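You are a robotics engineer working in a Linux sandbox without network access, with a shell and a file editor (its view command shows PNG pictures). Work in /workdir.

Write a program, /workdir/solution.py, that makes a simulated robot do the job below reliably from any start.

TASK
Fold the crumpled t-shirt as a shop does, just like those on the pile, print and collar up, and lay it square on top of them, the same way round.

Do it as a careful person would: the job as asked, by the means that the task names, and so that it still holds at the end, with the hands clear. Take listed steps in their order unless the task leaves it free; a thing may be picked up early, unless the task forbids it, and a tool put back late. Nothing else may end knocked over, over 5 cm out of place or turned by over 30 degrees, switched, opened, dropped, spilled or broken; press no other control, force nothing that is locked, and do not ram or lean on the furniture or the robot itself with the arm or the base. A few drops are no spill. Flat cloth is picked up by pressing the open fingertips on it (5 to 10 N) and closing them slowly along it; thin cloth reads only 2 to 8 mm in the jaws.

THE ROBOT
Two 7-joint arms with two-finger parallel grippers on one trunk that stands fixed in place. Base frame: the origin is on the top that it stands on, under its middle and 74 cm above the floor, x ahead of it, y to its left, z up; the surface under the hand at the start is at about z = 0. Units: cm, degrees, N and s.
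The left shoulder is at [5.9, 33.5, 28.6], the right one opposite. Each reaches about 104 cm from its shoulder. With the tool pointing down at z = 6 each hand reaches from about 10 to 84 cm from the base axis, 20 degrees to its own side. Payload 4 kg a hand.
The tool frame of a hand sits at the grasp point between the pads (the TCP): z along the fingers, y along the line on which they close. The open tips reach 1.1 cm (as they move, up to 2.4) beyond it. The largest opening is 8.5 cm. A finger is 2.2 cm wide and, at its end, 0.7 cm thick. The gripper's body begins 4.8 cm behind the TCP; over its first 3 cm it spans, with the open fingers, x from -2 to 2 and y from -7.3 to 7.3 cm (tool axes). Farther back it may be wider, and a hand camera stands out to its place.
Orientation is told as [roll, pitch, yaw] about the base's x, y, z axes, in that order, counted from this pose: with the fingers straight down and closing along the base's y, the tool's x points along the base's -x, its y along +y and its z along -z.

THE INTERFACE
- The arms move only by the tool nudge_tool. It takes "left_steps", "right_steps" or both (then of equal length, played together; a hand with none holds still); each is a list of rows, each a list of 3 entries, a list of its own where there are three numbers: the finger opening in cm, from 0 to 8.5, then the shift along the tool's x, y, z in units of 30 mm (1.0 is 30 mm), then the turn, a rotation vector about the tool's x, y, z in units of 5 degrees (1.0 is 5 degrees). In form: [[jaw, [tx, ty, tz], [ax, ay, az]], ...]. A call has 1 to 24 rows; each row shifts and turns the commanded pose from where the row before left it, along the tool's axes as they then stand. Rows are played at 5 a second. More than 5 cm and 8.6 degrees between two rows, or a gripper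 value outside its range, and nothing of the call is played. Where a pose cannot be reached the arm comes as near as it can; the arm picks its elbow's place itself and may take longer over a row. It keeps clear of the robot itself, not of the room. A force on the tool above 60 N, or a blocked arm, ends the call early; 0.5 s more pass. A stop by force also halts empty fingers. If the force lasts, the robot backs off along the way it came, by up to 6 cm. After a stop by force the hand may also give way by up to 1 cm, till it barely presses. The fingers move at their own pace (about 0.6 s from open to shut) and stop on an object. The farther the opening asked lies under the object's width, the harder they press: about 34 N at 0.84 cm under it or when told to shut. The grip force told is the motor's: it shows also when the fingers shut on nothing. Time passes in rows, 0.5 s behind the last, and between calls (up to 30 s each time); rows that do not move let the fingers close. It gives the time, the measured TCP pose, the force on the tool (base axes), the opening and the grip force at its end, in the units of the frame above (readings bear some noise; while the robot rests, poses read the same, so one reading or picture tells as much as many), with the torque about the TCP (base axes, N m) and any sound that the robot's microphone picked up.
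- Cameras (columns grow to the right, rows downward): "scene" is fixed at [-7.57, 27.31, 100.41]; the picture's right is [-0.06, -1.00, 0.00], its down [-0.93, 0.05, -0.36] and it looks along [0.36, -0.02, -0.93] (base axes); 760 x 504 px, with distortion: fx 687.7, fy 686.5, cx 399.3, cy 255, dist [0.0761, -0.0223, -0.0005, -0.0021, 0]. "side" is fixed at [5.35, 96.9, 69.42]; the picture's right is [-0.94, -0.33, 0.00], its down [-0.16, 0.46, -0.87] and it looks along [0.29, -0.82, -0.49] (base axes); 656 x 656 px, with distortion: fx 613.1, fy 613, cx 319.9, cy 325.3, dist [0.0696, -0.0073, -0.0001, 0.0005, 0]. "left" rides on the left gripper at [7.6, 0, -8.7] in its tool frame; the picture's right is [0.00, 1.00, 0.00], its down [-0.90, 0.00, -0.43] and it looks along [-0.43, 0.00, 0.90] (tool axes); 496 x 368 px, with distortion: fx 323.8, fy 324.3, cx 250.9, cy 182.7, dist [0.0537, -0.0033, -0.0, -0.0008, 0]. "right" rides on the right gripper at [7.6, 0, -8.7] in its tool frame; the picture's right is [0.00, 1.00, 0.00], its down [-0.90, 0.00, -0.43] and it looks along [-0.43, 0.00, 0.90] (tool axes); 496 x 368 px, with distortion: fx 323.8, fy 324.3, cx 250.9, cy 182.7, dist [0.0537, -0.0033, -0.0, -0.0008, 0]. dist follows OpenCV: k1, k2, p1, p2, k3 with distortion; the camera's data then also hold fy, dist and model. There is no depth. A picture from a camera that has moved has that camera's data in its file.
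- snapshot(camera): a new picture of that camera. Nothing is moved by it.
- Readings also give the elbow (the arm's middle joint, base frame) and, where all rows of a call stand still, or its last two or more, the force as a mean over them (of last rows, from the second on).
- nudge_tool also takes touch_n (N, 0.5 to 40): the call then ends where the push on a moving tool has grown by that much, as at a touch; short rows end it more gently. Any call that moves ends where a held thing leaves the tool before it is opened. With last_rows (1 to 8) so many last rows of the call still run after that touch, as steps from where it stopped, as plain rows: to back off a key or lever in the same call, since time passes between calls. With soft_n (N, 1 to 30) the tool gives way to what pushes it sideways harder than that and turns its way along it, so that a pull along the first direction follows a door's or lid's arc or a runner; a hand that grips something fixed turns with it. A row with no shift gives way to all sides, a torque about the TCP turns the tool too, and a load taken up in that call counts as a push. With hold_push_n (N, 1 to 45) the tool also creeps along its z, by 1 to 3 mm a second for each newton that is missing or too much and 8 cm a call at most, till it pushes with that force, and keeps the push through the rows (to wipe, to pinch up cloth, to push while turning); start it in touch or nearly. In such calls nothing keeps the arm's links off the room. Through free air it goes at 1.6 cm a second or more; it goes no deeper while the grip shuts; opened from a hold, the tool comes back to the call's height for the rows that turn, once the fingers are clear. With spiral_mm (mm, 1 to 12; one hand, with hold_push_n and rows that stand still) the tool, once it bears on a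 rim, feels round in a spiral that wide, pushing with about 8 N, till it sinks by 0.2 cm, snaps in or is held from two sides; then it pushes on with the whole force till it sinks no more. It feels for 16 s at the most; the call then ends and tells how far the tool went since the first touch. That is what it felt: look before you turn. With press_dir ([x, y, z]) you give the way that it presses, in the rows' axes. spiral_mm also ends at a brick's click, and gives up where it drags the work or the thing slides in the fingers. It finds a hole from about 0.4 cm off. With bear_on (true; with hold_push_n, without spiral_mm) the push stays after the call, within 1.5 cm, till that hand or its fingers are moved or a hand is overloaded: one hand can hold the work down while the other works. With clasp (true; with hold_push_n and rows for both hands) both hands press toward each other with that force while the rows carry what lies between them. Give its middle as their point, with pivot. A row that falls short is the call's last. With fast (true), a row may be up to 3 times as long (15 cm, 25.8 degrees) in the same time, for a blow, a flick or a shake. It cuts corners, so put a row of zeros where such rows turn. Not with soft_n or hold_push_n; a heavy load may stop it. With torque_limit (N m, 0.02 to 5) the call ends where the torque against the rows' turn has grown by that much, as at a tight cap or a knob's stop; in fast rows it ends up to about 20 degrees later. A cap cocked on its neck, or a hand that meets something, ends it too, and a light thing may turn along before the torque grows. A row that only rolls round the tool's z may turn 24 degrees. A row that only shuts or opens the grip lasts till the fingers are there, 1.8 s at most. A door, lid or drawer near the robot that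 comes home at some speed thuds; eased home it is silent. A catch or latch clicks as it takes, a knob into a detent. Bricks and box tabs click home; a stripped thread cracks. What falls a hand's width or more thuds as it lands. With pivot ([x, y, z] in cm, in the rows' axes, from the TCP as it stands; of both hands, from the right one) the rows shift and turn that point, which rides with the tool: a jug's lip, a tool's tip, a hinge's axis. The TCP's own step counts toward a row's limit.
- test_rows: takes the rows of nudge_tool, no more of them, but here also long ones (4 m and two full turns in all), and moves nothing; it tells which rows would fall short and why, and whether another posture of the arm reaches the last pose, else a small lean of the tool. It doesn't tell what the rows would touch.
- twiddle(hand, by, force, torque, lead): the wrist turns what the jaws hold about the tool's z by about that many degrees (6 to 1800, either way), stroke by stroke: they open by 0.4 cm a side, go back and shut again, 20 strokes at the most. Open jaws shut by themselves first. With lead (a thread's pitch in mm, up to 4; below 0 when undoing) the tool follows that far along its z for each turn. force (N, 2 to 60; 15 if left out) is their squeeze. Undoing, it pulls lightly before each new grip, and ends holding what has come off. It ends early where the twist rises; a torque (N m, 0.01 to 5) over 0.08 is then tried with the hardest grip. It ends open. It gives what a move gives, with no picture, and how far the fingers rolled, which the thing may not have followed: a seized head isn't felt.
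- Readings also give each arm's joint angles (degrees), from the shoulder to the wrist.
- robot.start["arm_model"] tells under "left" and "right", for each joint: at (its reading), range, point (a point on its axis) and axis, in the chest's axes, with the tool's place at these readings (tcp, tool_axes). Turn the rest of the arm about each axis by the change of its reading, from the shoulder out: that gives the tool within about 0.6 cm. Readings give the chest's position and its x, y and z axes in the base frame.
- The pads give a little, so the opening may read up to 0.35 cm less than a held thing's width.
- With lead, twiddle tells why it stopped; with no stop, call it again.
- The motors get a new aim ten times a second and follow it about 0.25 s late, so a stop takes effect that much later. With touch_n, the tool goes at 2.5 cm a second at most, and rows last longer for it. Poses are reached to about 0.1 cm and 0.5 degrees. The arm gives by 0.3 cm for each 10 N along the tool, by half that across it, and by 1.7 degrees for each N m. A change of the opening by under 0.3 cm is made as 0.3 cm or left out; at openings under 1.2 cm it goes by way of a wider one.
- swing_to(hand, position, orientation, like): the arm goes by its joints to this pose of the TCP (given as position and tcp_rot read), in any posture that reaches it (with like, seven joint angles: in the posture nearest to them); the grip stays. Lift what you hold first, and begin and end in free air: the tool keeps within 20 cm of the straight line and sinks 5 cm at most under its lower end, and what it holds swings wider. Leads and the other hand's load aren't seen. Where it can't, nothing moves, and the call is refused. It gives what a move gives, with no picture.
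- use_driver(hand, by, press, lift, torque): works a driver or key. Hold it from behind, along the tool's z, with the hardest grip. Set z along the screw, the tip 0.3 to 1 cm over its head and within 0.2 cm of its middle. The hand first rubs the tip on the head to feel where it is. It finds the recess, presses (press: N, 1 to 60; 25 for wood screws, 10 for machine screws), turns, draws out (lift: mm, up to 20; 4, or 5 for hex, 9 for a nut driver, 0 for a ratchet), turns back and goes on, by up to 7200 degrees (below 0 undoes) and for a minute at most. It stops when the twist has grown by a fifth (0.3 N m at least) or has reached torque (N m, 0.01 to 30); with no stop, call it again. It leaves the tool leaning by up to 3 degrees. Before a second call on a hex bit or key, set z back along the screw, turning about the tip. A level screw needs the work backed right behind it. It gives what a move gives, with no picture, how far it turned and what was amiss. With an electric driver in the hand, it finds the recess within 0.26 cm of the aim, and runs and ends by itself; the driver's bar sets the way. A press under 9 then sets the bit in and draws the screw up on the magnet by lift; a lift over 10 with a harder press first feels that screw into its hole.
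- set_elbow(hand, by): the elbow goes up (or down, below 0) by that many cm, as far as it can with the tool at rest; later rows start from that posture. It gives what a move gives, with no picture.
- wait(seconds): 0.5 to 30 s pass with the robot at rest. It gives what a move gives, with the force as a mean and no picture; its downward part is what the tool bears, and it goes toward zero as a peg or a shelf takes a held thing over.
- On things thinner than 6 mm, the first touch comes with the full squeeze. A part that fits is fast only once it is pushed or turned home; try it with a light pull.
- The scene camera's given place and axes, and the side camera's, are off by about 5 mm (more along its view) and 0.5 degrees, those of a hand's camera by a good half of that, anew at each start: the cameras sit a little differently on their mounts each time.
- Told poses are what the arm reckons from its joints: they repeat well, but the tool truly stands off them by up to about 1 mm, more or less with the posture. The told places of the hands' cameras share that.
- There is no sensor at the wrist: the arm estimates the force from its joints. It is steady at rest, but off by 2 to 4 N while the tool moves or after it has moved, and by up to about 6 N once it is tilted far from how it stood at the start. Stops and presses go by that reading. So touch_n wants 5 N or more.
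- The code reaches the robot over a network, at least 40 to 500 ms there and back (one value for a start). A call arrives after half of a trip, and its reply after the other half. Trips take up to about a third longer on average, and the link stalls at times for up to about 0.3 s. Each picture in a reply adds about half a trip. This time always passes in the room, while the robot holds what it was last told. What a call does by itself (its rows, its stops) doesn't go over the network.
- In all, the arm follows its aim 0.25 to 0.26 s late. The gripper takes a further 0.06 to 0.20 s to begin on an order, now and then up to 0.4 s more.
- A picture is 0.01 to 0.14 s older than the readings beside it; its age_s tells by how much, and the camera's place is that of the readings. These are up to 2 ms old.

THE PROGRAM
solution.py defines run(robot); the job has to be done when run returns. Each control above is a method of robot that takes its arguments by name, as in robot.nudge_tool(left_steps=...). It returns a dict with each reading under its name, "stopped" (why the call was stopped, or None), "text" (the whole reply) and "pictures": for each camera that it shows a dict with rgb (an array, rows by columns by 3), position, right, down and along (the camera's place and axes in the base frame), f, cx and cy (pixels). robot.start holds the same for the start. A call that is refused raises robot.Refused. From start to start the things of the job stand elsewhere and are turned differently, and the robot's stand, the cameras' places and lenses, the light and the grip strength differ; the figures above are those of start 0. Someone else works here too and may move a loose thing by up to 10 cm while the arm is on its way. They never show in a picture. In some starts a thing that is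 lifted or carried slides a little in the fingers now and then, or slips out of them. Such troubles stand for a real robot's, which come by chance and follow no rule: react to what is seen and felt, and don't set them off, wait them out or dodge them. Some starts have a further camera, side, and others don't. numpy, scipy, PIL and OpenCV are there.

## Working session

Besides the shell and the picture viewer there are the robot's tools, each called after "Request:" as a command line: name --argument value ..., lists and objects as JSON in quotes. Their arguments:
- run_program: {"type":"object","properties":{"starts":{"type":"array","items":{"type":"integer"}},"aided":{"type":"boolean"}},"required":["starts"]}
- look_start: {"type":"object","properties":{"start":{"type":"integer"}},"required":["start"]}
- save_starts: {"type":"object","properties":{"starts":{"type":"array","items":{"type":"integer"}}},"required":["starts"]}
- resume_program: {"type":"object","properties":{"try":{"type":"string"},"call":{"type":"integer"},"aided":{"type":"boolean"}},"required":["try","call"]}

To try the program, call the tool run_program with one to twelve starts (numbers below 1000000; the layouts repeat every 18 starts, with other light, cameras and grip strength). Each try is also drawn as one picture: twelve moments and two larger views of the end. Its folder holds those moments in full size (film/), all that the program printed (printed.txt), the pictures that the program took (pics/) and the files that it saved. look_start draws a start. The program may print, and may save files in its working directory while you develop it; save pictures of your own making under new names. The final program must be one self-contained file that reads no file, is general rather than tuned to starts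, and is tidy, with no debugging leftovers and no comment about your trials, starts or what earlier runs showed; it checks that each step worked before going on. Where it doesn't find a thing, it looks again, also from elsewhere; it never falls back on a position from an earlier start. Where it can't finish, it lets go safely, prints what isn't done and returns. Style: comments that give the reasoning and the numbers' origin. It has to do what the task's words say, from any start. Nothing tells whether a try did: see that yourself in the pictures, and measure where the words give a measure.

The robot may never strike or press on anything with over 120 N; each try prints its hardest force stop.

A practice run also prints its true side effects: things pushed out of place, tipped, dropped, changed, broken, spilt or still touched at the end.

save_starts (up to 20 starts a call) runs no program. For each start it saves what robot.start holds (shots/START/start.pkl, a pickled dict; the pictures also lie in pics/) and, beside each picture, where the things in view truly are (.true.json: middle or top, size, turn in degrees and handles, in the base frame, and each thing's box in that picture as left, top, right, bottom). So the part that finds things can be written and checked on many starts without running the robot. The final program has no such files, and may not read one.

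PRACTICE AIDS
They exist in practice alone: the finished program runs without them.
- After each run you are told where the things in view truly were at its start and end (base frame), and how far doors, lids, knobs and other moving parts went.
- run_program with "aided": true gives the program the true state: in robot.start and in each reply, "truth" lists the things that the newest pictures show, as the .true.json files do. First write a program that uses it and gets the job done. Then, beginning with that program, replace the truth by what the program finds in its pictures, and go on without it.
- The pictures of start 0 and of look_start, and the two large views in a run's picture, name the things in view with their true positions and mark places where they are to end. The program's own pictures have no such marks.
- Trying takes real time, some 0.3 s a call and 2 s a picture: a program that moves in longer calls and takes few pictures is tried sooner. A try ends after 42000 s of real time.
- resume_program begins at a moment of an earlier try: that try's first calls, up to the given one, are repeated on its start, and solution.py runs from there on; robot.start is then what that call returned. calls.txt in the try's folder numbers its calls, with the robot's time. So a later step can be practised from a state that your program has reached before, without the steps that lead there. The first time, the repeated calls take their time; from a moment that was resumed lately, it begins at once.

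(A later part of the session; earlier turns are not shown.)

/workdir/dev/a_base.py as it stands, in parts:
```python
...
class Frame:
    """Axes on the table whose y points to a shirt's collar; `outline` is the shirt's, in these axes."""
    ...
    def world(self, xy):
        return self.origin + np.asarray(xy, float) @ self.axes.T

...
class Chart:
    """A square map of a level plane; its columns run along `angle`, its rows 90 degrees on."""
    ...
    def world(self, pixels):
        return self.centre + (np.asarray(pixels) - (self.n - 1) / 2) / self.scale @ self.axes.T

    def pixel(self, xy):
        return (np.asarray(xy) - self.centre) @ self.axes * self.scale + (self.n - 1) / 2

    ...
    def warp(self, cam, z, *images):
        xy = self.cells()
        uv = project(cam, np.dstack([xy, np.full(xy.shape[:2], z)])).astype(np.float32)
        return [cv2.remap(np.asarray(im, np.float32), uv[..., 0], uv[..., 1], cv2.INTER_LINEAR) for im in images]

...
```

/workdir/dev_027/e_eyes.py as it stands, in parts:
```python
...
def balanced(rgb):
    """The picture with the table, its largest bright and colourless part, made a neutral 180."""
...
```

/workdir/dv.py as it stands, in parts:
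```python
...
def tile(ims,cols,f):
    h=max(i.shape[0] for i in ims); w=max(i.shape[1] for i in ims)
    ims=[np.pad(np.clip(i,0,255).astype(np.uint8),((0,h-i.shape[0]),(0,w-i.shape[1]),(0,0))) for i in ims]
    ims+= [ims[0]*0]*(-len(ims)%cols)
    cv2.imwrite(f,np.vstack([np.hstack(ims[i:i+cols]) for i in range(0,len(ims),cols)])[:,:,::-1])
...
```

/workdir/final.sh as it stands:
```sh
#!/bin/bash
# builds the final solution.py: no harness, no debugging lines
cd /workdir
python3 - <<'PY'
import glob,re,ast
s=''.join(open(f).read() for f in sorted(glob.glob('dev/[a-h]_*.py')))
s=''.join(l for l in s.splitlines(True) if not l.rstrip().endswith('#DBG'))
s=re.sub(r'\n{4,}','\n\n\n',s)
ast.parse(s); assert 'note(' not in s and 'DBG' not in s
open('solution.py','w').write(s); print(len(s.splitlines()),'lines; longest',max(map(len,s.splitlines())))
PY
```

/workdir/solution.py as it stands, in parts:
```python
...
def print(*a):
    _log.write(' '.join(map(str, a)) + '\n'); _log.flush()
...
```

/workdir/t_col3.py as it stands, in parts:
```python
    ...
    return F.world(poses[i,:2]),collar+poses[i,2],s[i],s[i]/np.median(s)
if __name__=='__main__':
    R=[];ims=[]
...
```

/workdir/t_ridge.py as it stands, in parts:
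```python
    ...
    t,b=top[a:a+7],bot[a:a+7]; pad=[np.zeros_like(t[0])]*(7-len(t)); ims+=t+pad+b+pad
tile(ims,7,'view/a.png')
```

```bash
cd /workdir && ./final.sh && python3 -c "
import importlib.util as u
s=u.spec_from_file_location('s','solution.py'); m=u.module_from_spec(s); s.loader.exec_module(m); print('imports ok')" && tail -30 solution.py && grep -n "print(" solution.py && rm -rf dev_028 && mkdir dev_028 && cp dev/[a-h]_*.py dev_028/
```

```text
2013 lines; longest 128
imports ok
    def pile_picture(self, above):
        pile = self.room.pile
        return look_at(self.arms, patch(pile.centre, 16, pile.top + above), heights=(38, 44))

    def stack(self, climb, packet):
        arms, carry, pile = self.arms, climb.carry, self.room.pile
        if not pinch(arms, carry, climb.opening):
            let_go(arms, carry.hands)
            return patch(packet.origin, 16, 2)
        self.at_pile = True
        arms.must_play(carry.paths(1), stride=3)
        if holding(arms, carry.hands) != carry.hands:
            return free_hands(arms)
        climb.release(arms)
        self.attempts += 1
        fault = fault_on_pile(pile, self.pile_picture(2)) or packet.fault()
        if fault and (self.attempts >= self.ATTEMPTS or self.rounds_left < self.REDO):
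            print('Not done: the shirt is on the pile, but %s.' % fault)
        elif fault:
            return take_off(arms)
        return None


def run(robot):
    job = Job(Arms(robot, Room()))
    try:
        job.run()
    except job.setbacks as trouble:
        print('Not done: %s (%s).' % (job.undone, trouble))
        free_hands(job.arms)
1450:def neck_by_print(disc_middle, skew):
1474:        self.neck = self.neck_at(neck_by_print(self.disc, self.skew))
1644:    if abs(neck_by_print(off, turn)) > 2.2:
2001:            print('Not done: the shirt is on the pile, but %s.' % fault)
2012:        print('Not done: %s (%s).' % (job.undone, trouble))
```

Request:
run_program --starts '[108,109,110,111,112,113,114,115,116,117,118,119]' --aided false

```text
start 108: the program ran to its end; ended at 2530 s after 785 calls; force stops 0; side effects: none; picture: runs/028_start108/film.png
truly, at the start (base frame, cm): teal t-shirt middle [16.8, 13.5, 2.6], its own corners (two of the hem, then the upper outer ends) [[18.7, 13.1, 0.1], [14.5, 18.3, 0.1], [11.8, 21.6, 0.5], [24.4, 7.2, 0.1]], the middle of its top edge [15.2, 24.9, 0.1], 24% lying open; folded teal t-shirt middle [20.2, -14.3, 5.2], turned -108.0 degrees; folded teal t-shirt middle [19.9, -14.6, 3.1], turned -107.0 degrees; folded teal t-shirt middle [20.3, -15.1, 1.0], turned -109.0 degrees
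truly, at the end (base frame, cm): teal t-shirt middle [18.8, -13.7, 7.5], its own corners (two of the hem, then the upper outer ends) [[28.2, -11.0, 6.7], [25.9, -22.6, 7.2], [23.9, -18.0, 6.7], [24.2, -10.7, 8.2]], the middle of its top edge [28.5, -19.3, 6.8], 30% lying open; folded teal t-shirt middle [20.3, -14.3, 5.2], turned -108.0 degrees; folded teal t-shirt middle [19.9, -14.6, 3.1], turned -107.0 degrees; folded teal t-shirt middle [20.3, -15.1, 1.0], turned -109.0 degrees

start 109: the program ran to its end; ended at 1163 s after 385 calls; force stops 0; side effects: none; picture: runs/028_start109/film.png
truly, at the start (base frame, cm): teal t-shirt middle [24.6, -16.5, 2.6], its own corners (two of the hem, then the upper outer ends) [[26.2, -15.4, 0.1], [19.6, -14.8, 0.1], [15.3, -14.5, 0.5], [34.5, -15.4, 0.1]], the middle of its top edge [15.2, -9.8, 0.1], 24% lying open; folded teal t-shirt middle [35.6, -44.8, 5.2], turned -79.0 degrees; folded teal t-shirt middle [35.1, -44.7, 3.1], turned -77.0 degrees; folded teal t-shirt middle [35.8, -45.2, 1.0], turned -80.0 degrees
truly, at the end (base frame, cm): teal t-shirt middle [33.9, -44.7, 7.5], its own corners (two of the hem, then the upper outer ends) [[39.3, -37.4, 6.6], [41.4, -48.8, 6.7], [40.6, -49.4, 7.2], [40.2, -45.6, 6.9]], the middle of its top edge [46.4, -42.3, 6.4], 33% lying open; folded teal t-shirt middle [35.5, -44.8, 5.2], turned -79.0 degrees; folded teal t-shirt middle [35.1, -44.7, 3.1], turned -77.0 degrees; folded teal t-shirt middle [35.8, -45.2, 1.0], turned -80.0 degrees

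start 110: the program ran to its end; ended at 2037 s after 690 calls; force stops 0; side effects: none; picture: runs/028_start110/film.png
truly, at the start (base frame, cm): teal t-shirt middle [21.7, -20.6, 2.6], its own corners (two of the hem, then the upper outer ends) [[23.5, -21.2, 0.1], [19.8, -15.6, 0.1], [17.5, -12.1, 0.5], [28.6, -27.6, 0.1]], the middle of its top edge [21.1, -9.1, 0.1], 24% lying open; folded teal t-shirt middle [15.6, -53.4, 5.2], turned -93.0 degrees; folded teal t-shirt middle [15.5, -53.6, 3.1], turned -92.0 degrees; folded teal t-shirt middle [16.0, -54.4, 1.0], turned -94.0 degrees
truly, at the end (base frame, cm): teal t-shirt middle [13.3, -53.2, 7.5], its own corners (two of the hem, then the upper outer ends) [[21.7, -47.3, 6.7], [20.3, -55.9, 7.0], [19.1, -54.1, 7.6], [16.0, -51.0, 7.8]], the middle of its top edge [25.7, -53.5, 7.0], 29% lying open; folded teal t-shirt middle [15.6, -53.4, 5.2], turned -93.0 degrees; folded teal t-shirt middle [15.5, -53.6, 3.1], turned -92.0 degrees; folded teal t-shirt middle [16.0, -54.4, 1.0], turned -94.0 degrees

start 111: the program ran to its end; ended at 441 s after 139 calls; force stops 0; side effects: none; picture: runs/028_start111/film.png
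truly, at the start (base frame, cm): teal t-shirt middle [22.8, -1.2, 2.6], its own corners (two of the hem, then the upper outer ends) [[24.7, -1.6, 0.1], [20.6, 3.6, 0.1], [17.9, 6.9, 0.5], [30.3, -7.6, 0.1]], the middle of its top edge [21.3, 10.2, 0.1], 24% lying open; folded teal t-shirt middle [28.6, -36.4, 5.2], turned -56.0 degrees; folded teal t-shirt middle [28.4, -36.9, 3.1], turned -55.0 degrees; folded teal t-shirt middle [29.2, -37.0, 1.0], turned -57.0 degrees
truly, at the end (base frame, cm): teal t-shirt middle [26.9, -37.1, 7.4], its own corners (two of the hem, then the upper outer ends) [[30.5, -28.8, 7.3], [37.1, -42.8, 5.6], [30.1, -32.1, 7.8], [28.3, -30.8, 7.1]], the middle of its top edge [37.4, -29.1, 6.4], 32% lying open; folded teal t-shirt middle [28.6, -36.4, 5.2], turned -56.0 degrees; folded teal t-shirt middle [28.4, -36.9, 3.1], turned -55.0 degrees; folded teal t-shirt middle [29.2, -37.0, 1.0], turned -57.0 degrees

start 112: the program ran to its end; ended at 411 s after 137 calls; force stops 0; side effects: none; picture: runs/028_start112/film.png
truly, at the start (base frame, cm): teal t-shirt middle [16.1, -12.0, 2.6], its own corners (two of the hem, then the upper outer ends) [[17.7, -12.9, 0.1], [15.2, -6.7, 0.1], [13.5, -2.9, 0.5], [21.6, -20.2, 0.1]], the middle of its top edge [17.7, -0.6, 0.1], 24% lying open; folded teal t-shirt middle [17.6, -52.3, 5.2], turned -105.0 degrees; folded teal t-shirt middle [17.4, -52.7, 3.1], turned -104.0 degrees; folded teal t-shirt middle [17.8, -53.2, 1.0], turned -107.0 degrees
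truly, at the end (base frame, cm): teal t-shirt middle [15.8, -52.1, 7.4], its own corners (two of the hem, then the upper outer ends) [[17.5, -47.9, 7.6], [20.9, -57.0, 6.9], [24.4, -51.2, 6.3], [22.4, -55.7, 7.5]], the middle of its top edge [28.5, -55.6, 6.4], 31% lying open; folded teal t-shirt middle [17.6, -52.3, 5.2], turned -105.0 degrees; folded teal t-shirt middle [17.4, -52.7, 3.1], turned -104.0 degrees; folded teal t-shirt middle [17.8, -53.2, 1.0], turned -107.0 degrees

start 113: the program ran to its end; ended at 1191 s after 381 calls; force stops 0; side effects: none; picture: runs/028_start113/film.png
truly, at the start (base frame, cm): teal t-shirt middle [22.6, 16.6, 2.6], its own corners (two of the hem, then the upper outer ends) [[24.3, 15.9, 0.1], [21.1, 21.7, 0.1], [19.0, 25.4, 0.5], [29.0, 9.0, 0.1]], the middle of its top edge [22.9, 28.1, 0.1], 24% lying open; folded teal t-shirt middle [28.1, -26.5, 5.2], turned -98.0 degrees; folded teal t-shirt middle [27.9, -27.1, 3.1], turned -97.0 degrees; folded teal t-shirt middle [28.4, -27.9, 1.0], turned -100.0 degrees
truly, at the end (base frame, cm): teal t-shirt middle [26.7, -26.1, 7.6], its own corners (two of the hem, then the upper outer ends) [[37.6, -20.6, 7.6], [34.3, -30.8, 6.8], [30.6, -23.6, 7.0], [29.4, -29.0, 7.3]], the middle of its top edge [37.1, -27.2, 6.4], 27% lying open; folded teal t-shirt middle [28.1, -26.5, 5.2], turned -98.0 degrees; folded teal t-shirt middle [27.9, -27.1, 3.1], turned -97.0 degrees; folded teal t-shirt middle [28.4, -27.9, 1.0], turned -100.0 degrees

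start 114: the program ran to its end; ended at 1217 s after 404 calls; force stops 0; side effects: none; picture: runs/028_start114/film.png
truly, at the start (base frame, cm): teal t-shirt middle [20.4, -7.0, 2.6], its own corners (two of the hem, then the upper outer ends) [[21.8, -8.2, 0.1], [20.7, -1.6, 0.1], [20.0, 2.5, 0.5], [23.8, -16.2, 0.1]], the middle of its top edge [24.5, 3.8, 0.1], 24% lying open; folded teal t-shirt middle [27.6, -33.4, 5.2], turned -70.0 degrees; folded teal t-shirt middle [27.5, -33.6, 3.1], turned -69.0 degrees; folded teal t-shirt middle [28.3, -33.7, 1.0], turned -72.0 degrees
truly, at the end (base frame, cm): teal t-shirt middle [25.7, -33.1, 7.5], its own corners (two of the hem, then the upper outer ends) [[31.3, -26.9, 7.2], [34.2, -33.9, 7.3], [30.7, -30.8, 7.5], [30.8, -34.0, 7.2]], the middle of its top edge [36.6, -28.3, 6.4], 29% lying open; folded teal t-shirt middle [27.8, -33.2, 5.2], turned -69.0 degrees; folded teal t-shirt middle [28.0, -33.4, 3.1], turned -69.0 degrees; folded teal t-shirt middle [28.3, -33.7, 1.0], turned -72.0 degrees

start 115: the program ran to its end; ended at 1649 s after 551 calls; force stops 0; side effects: none; picture: runs/028_start115/film.png
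truly, at the start (base frame, cm): teal t-shirt middle [20.5, 18.7, 2.6], its own corners (two of the hem, then the upper outer ends) [[21.9, 17.4, 0.1], [21.1, 24.0, 0.1], [20.5, 28.2, 0.5], [23.6, 9.4, 0.1]], the middle of its top edge [25.1, 29.3, 0.1], 24% lying open; folded teal t-shirt middle [27.6, -14.1, 5.2], turned -124.0 degrees; folded teal t-shirt middle [27.3, -13.6, 3.1], turned -122.0 degrees; folded teal t-shirt middle [27.5, -14.4, 1.0], turned -125.0 degrees
truly, at the end (base frame, cm): teal t-shirt middle [25.5, -13.4, 7.5], its own corners (two of the hem, then the upper outer ends) [[33.9, -14.5, 7.3], [29.7, -20.7, 6.6], [32.6, -15.0, 7.9], [28.8, -16.2, 7.4]], the middle of its top edge [35.9, -20.7, 6.4], 29% lying open; folded teal t-shirt middle [27.6, -14.1, 5.2], turned -124.0 degrees; folded teal t-shirt middle [27.3, -13.6, 3.1], turned -122.0 degrees; folded teal t-shirt middle [27.4, -14.4, 1.0], turned -125.0 degrees

start 116: the program ran to its end; ended at 2686 s after 833 calls; force stops 0; side effects: none; picture: runs/028_start116/film.png
truly, at the start (base frame, cm): teal t-shirt middle [20.0, -15.1, 2.6], its own corners (two of the hem, then the upper outer ends) [[21.9, -14.6, 0.1], [15.8, -11.8, 0.1], [12.0, -10.1, 0.5], [29.6, -17.3, 0.1]], the middle of its top edge [13.5, -5.6, 0.1], 24% lying open; folded teal t-shirt middle [40.9, -27.6, 5.2], turned -15.0 degrees; folded teal t-shirt middle [41.1, -28.1, 3.1], turned -14.0 degrees; folded teal t-shirt middle [41.9, -27.7, 1.0], turned -17.0 degrees
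truly, at the end (base frame, cm): teal t-shirt middle [40.6, -28.4, 7.5], its own corners (two of the hem, then the upper outer ends) [[38.0, -20.6, 7.1], [47.4, -23.1, 7.5], [46.1, -23.7, 7.2], [40.6, -25.6, 8.4]], the middle of its top edge [44.4, -16.6, 6.4], 32% lying open; folded teal t-shirt middle [41.0, -27.2, 5.2], turned -16.0 degrees; folded teal t-shirt middle [41.2, -27.8, 3.1], turned -14.0 degrees; folded teal t-shirt middle [41.9, -27.7, 1.0], turned -17.0 degrees

start 117: the program ran to its end; ended at 870 s after 297 calls; force stops 0; side effects: none; picture: runs/028_start117/film.png
truly, at the start (base frame, cm): teal t-shirt middle [20.5, -14.9, 2.6], its own corners (two of the hem, then the upper outer ends) [[22.4, -15.3, 0.1], [18.2, -10.1, 0.1], [15.5, -6.8, 0.5], [28.1, -21.2, 0.1]], the middle of its top edge [18.9, -3.5, 0.1], 24% lying open; folded teal t-shirt middle [27.3, -41.9, 5.2], turned -76.0 degrees; folded teal t-shirt middle [27.2, -41.6, 3.1], turned -75.0 degrees; folded teal t-shirt middle [28.0, -41.8, 1.0], turned -78.0 degrees
truly, at the end (base frame, cm): teal t-shirt middle [25.3, -41.7, 7.4], its own corners (two of the hem, then the upper outer ends) [[32.8, -33.1, 7.0], [34.3, -42.0, 7.1], [28.4, -38.2, 7.4], [27.4, -39.7, 7.4]], the middle of its top edge [36.4, -38.2, 6.4], 29% lying open; folded teal t-shirt middle [27.1, -41.8, 5.2], turned -77.0 degrees; folded teal t-shirt middle [27.2, -41.6, 3.1], turned -75.0 degrees; folded teal t-shirt middle [28.0, -41.8, 1.0], turned -78.0 degrees

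start 118: the program ran to its end; ended at 1523 s after 495 calls; force stops 0; side effects: none; picture: runs/028_start118/film.png
truly, at the start (base frame, cm): teal t-shirt middle [18.5, -18.8, 2.6], its own corners (two of the hem, then the upper outer ends) [[20.4, -18.8, 0.1], [15.2, -14.6, 0.1], [11.8, -12.0, 0.5], [27.3, -23.3, 0.1]], the middle of its top edge [14.4, -8.1, 0.1], 24% lying open; folded teal t-shirt middle [36.2, -43.2, 5.2], turned -26.0 degrees; folded teal t-shirt middle [36.2, -43.3, 3.1], turned -25.0 degrees; folded teal t-shirt middle [36.9, -42.8, 1.0], turned -28.0 degrees
truly, at the end (base frame, cm): teal t-shirt middle [33.5, -47.3, 7.6], its own corners (two of the hem, then the upper outer ends) [[31.5, -37.7, 6.7], [43.5, -42.9, 6.6], [37.5, -43.9, 6.8], [32.8, -41.4, 7.7]], the middle of its top edge [38.1, -37.3, 6.4], 29% lying open; folded teal t-shirt middle [34.7, -46.2, 5.2], turned -24.0 degrees; folded teal t-shirt middle [36.0, -45.1, 3.1], turned -22.0 degrees; folded teal t-shirt middle [36.8, -43.5, 1.0], turned -27.0 degrees

start 119: the program ran to its end; ended at 347 s after 105 calls; force stops 0; side effects: none; picture: runs/028_start119/film.png
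truly, at the start (base frame, cm): teal t-shirt middle [22.5, -19.8, 2.6], its own corners (two of the hem, then the upper outer ends) [[23.8, -18.5, 0.1], [17.2, -19.3, 0.1], [13.0, -20.0, 0.5], [31.8, -16.6, 0.1]], the middle of its top edge [11.9, -15.4, 0.1], 24% lying open; folded teal t-shirt middle [51.9, -43.3, 5.2], turned -22.0 degrees; folded teal t-shirt middle [52.1, -43.7, 3.1], turned -21.0 degrees; folded teal t-shirt middle [52.7, -43.1, 1.0], turned -24.0 degrees
truly, at the end (base frame, cm): teal t-shirt middle [51.3, -45.3, 7.5], its own corners (two of the hem, then the upper outer ends) [[49.8, -37.1, 7.3], [58.9, -40.1, 7.3], [59.5, -42.8, 7.2], [50.1, -42.9, 9.1]], the middle of its top edge [56.5, -34.2, 6.4], 30% lying open; folded teal t-shirt middle [51.5, -43.9, 5.2], turned -23.0 degrees; folded teal t-shirt middle [52.1, -43.7, 3.1], turned -21.0 degrees; folded teal t-shirt middle [52.7, -43.2, 1.0], turned -24.0 degrees
```

```bash
cd /workdir && for d in runs/028_start*; do echo "$d: $(cat $d/printed.txt | head -5) | pics $(ls $d/pics/*.png | wc -l)"; done; head -20 runs/028_start109/calls.txt; cat runs/028_start109/pics/$(ls runs/028_start109/pics | grep json | tail -1)
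```

```text
runs/028_start108:  | pics 73
runs/028_start109:  | pics 37
runs/028_start110:  | pics 66
runs/028_start111:  | pics 17
runs/028_start112:  | pics 16
runs/028_start113:  | pics 33
runs/028_start114:  | pics 39
runs/028_start115:  | pics 54
runs/028_start116:  | pics 107
runs/028_start117:  | pics 33
runs/028_start118:  | pics 49
runs/028_start119:  | pics 15
1 5.9 s swing_to
2 6.1 s snapshot
3 11.3 s swing_to
4 11.4 s snapshot
5 15.1 s swing_to
6 23.0 s swing_to
7 24.2 s nudge_tool
8 31.5 s nudge_tool
9 33.7 s nudge_tool
10 37.8 s nudge_tool
11 42.3 s nudge_tool
12 43.6 s nudge_tool
13 44.9 s nudge_tool
14 48.1 s swing_to
15 49.5 s nudge_tool
16 49.7 s snapshot
17 54.0 s swing_to
18 57.2 s swing_to
19 59.0 s nudge_tool
20 67.1 s nudge_tool
{"position": [35.05, -44.61, 52.2], "right": [-0.4976, -0.8674, -0.001], "down": [-0.859, 0.4926, 0.1401], "along": [-0.1211, 0.0705, -0.9901], "f": 323.8, "cx": 250.9, "cy": 182.7, "fy": 324.3, "dist": [0.0537, -0.0033, -0.0, -0.0008, 0], "model": "radial", "age_s": 0.023}
```

```bash
cd /workdir && cat > t_fin.py <<'EOF'
"""t_fin.py RUN : last picture of each unaided try, with the true top shirt of the pile (ends/RUN.txt: start x y yaw)"""
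from dv import *
import sys
def rawcam(f):
    c=json.load(open(f[:-4]+'.json')); c={k:(np.array(v,float) if isinstance(v,list) else v) for k,v in c.items()}
    c['rgb']=balanced(cv2.imread(f)[:,:,::-1]); c['hidden']=np.zeros(c['rgb'].shape[:2],bool); return c
if __name__=='__main__':
    ims=[]
    for l in open(f'ends/{sys.argv[1]}.txt'):
        s,x,y,yaw=l.split(); x,y,yaw=float(x),float(y),float(yaw)
        if len(sys.argv)>2 and s not in sys.argv[2:]: continue
        f=sorted(glob.glob(f'runs/{sys.argv[1]}_start{s}/pics/*.png'),key=lambda f:int(f.split('/')[-1].split('_')[0]))[-1]; c=rawcam(f)
        F=Frame(np.array([x,y]),yaw+90); ch=Chart((x,y),16,12,yaw)
        im=ch.warp(c,7.5,c['rgb'])[0]; im=(255*(im.clip(0,255)/255)**.75).astype(np.uint8).copy()
        cv2.polylines(im,[ch.pixel(F.world(np.array([(-1,-1),(1,-1),(1,1),(-1,1)])*(9.45,11.45))).astype(np.int32)],True,(255,0,0),1); im=im[::-1].copy()
        cv2.putText(im,s,(3,14),0,.5,(220,0,0),1); ims.append(im)
    tile(ims,min(4,len(ims)),'view/a.png')
EOF
mkdir -p ends; cat > ends/028.txt <<'EOF'
108 20.3 -14.3 -108
109 35.5 -44.8 -79
110 15.6 -53.4 -93
111 28.6 -36.4 -56
112 17.6 -52.3 -105
113 28.1 -26.5 -98
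114 27.8 -33.2 -69
115 27.6 -14.1 -124
116 41.0 -27.2 -16
117 27.1 -41.8 -77
118 34.7 -46.2 -24
119 51.5 -43.9 -23
EOF
python3 t_fin.py 028
```

```text
(no output)
```

View /workdir/view/a.png

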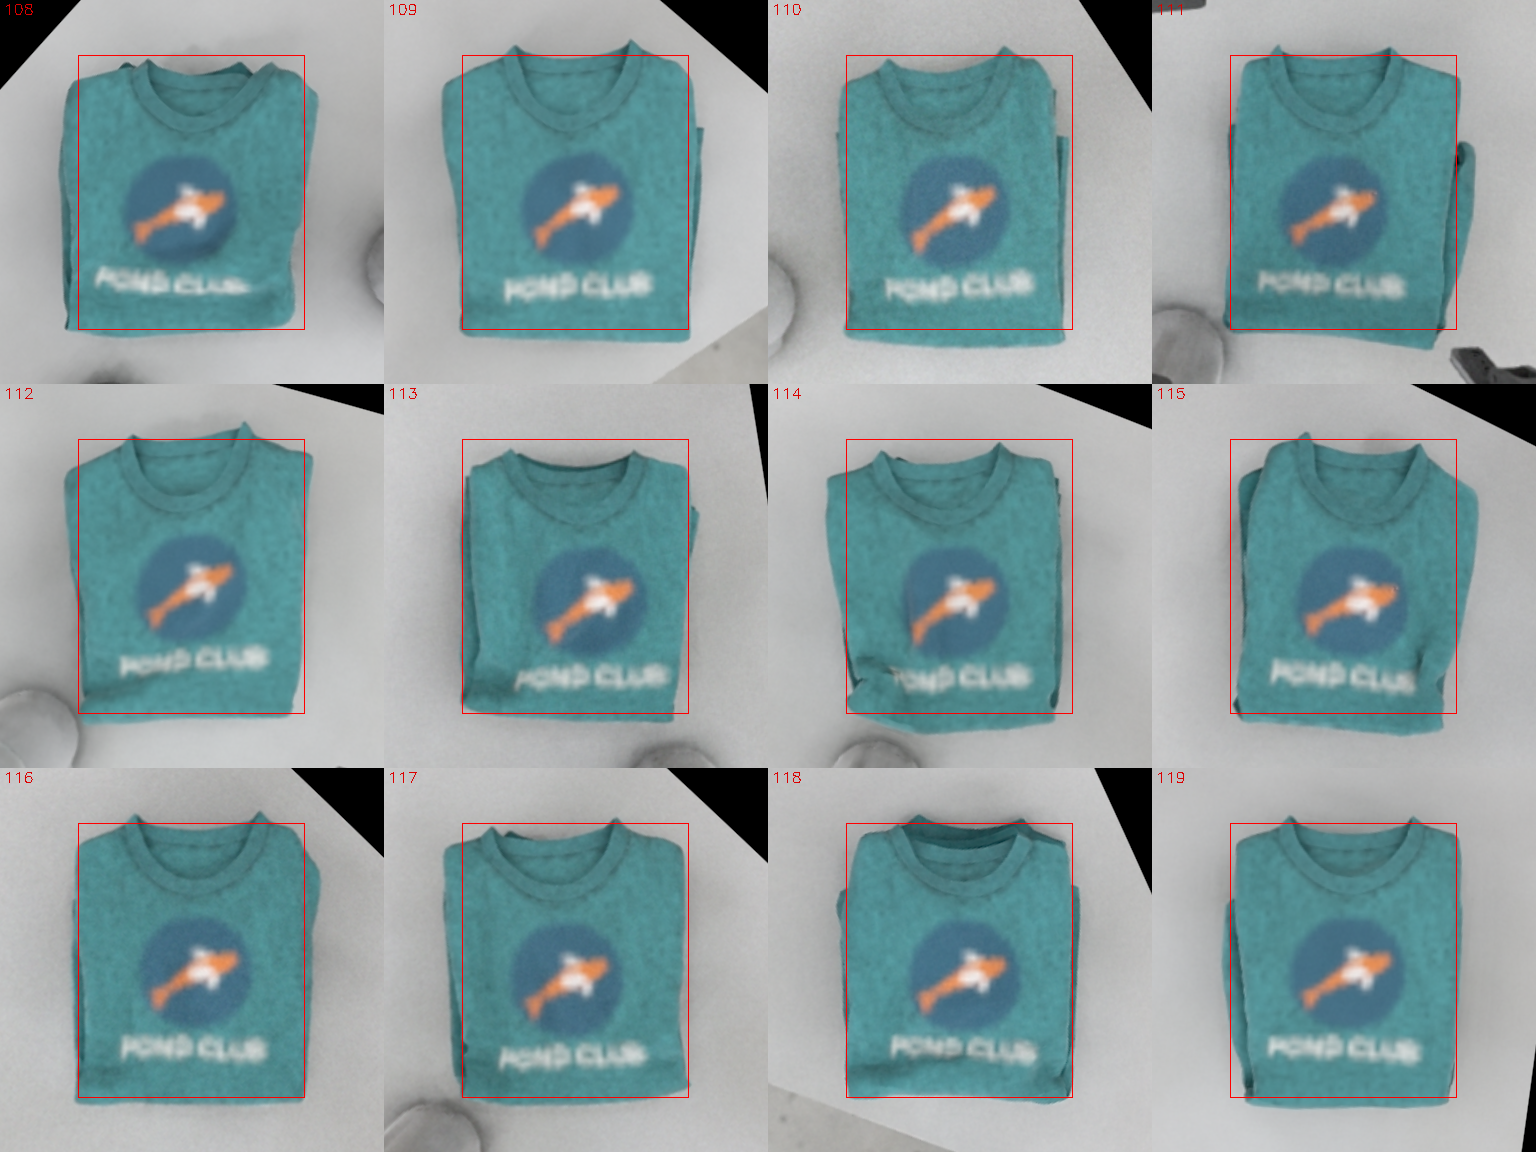

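```bash
cd /workdir && cat > t_seq.py <<'EOF'
"""t_seq.py RUN START [a b]: the program's own pictures of an unaided try, in order"""
from dv import *
import sys
fs=sorted(glob.glob(f'runs/{sys.argv[1]}_start{sys.argv[2]}/pics/*.png'),key=lambda f:int(f.split('/')[-1].split('_')[0]))[4:]
if len(sys.argv)>3: fs=fs[int(sys.argv[3]):int(sys.argv[4])]
ims=[]
for f in fs:
    im=cv2.resize(cv2.imread(f)[:,:,::-1],(222,165),interpolation=cv2.INTER_AREA).copy(); cv2.putText(im,f.split('/')[-1][:-4],(3,12),0,.4,(255,0,0),1); ims.append(im)
tile(ims,8,'view/a.png')
EOF
python3 t_seq.py 028 108
```

```text
(no output)
```

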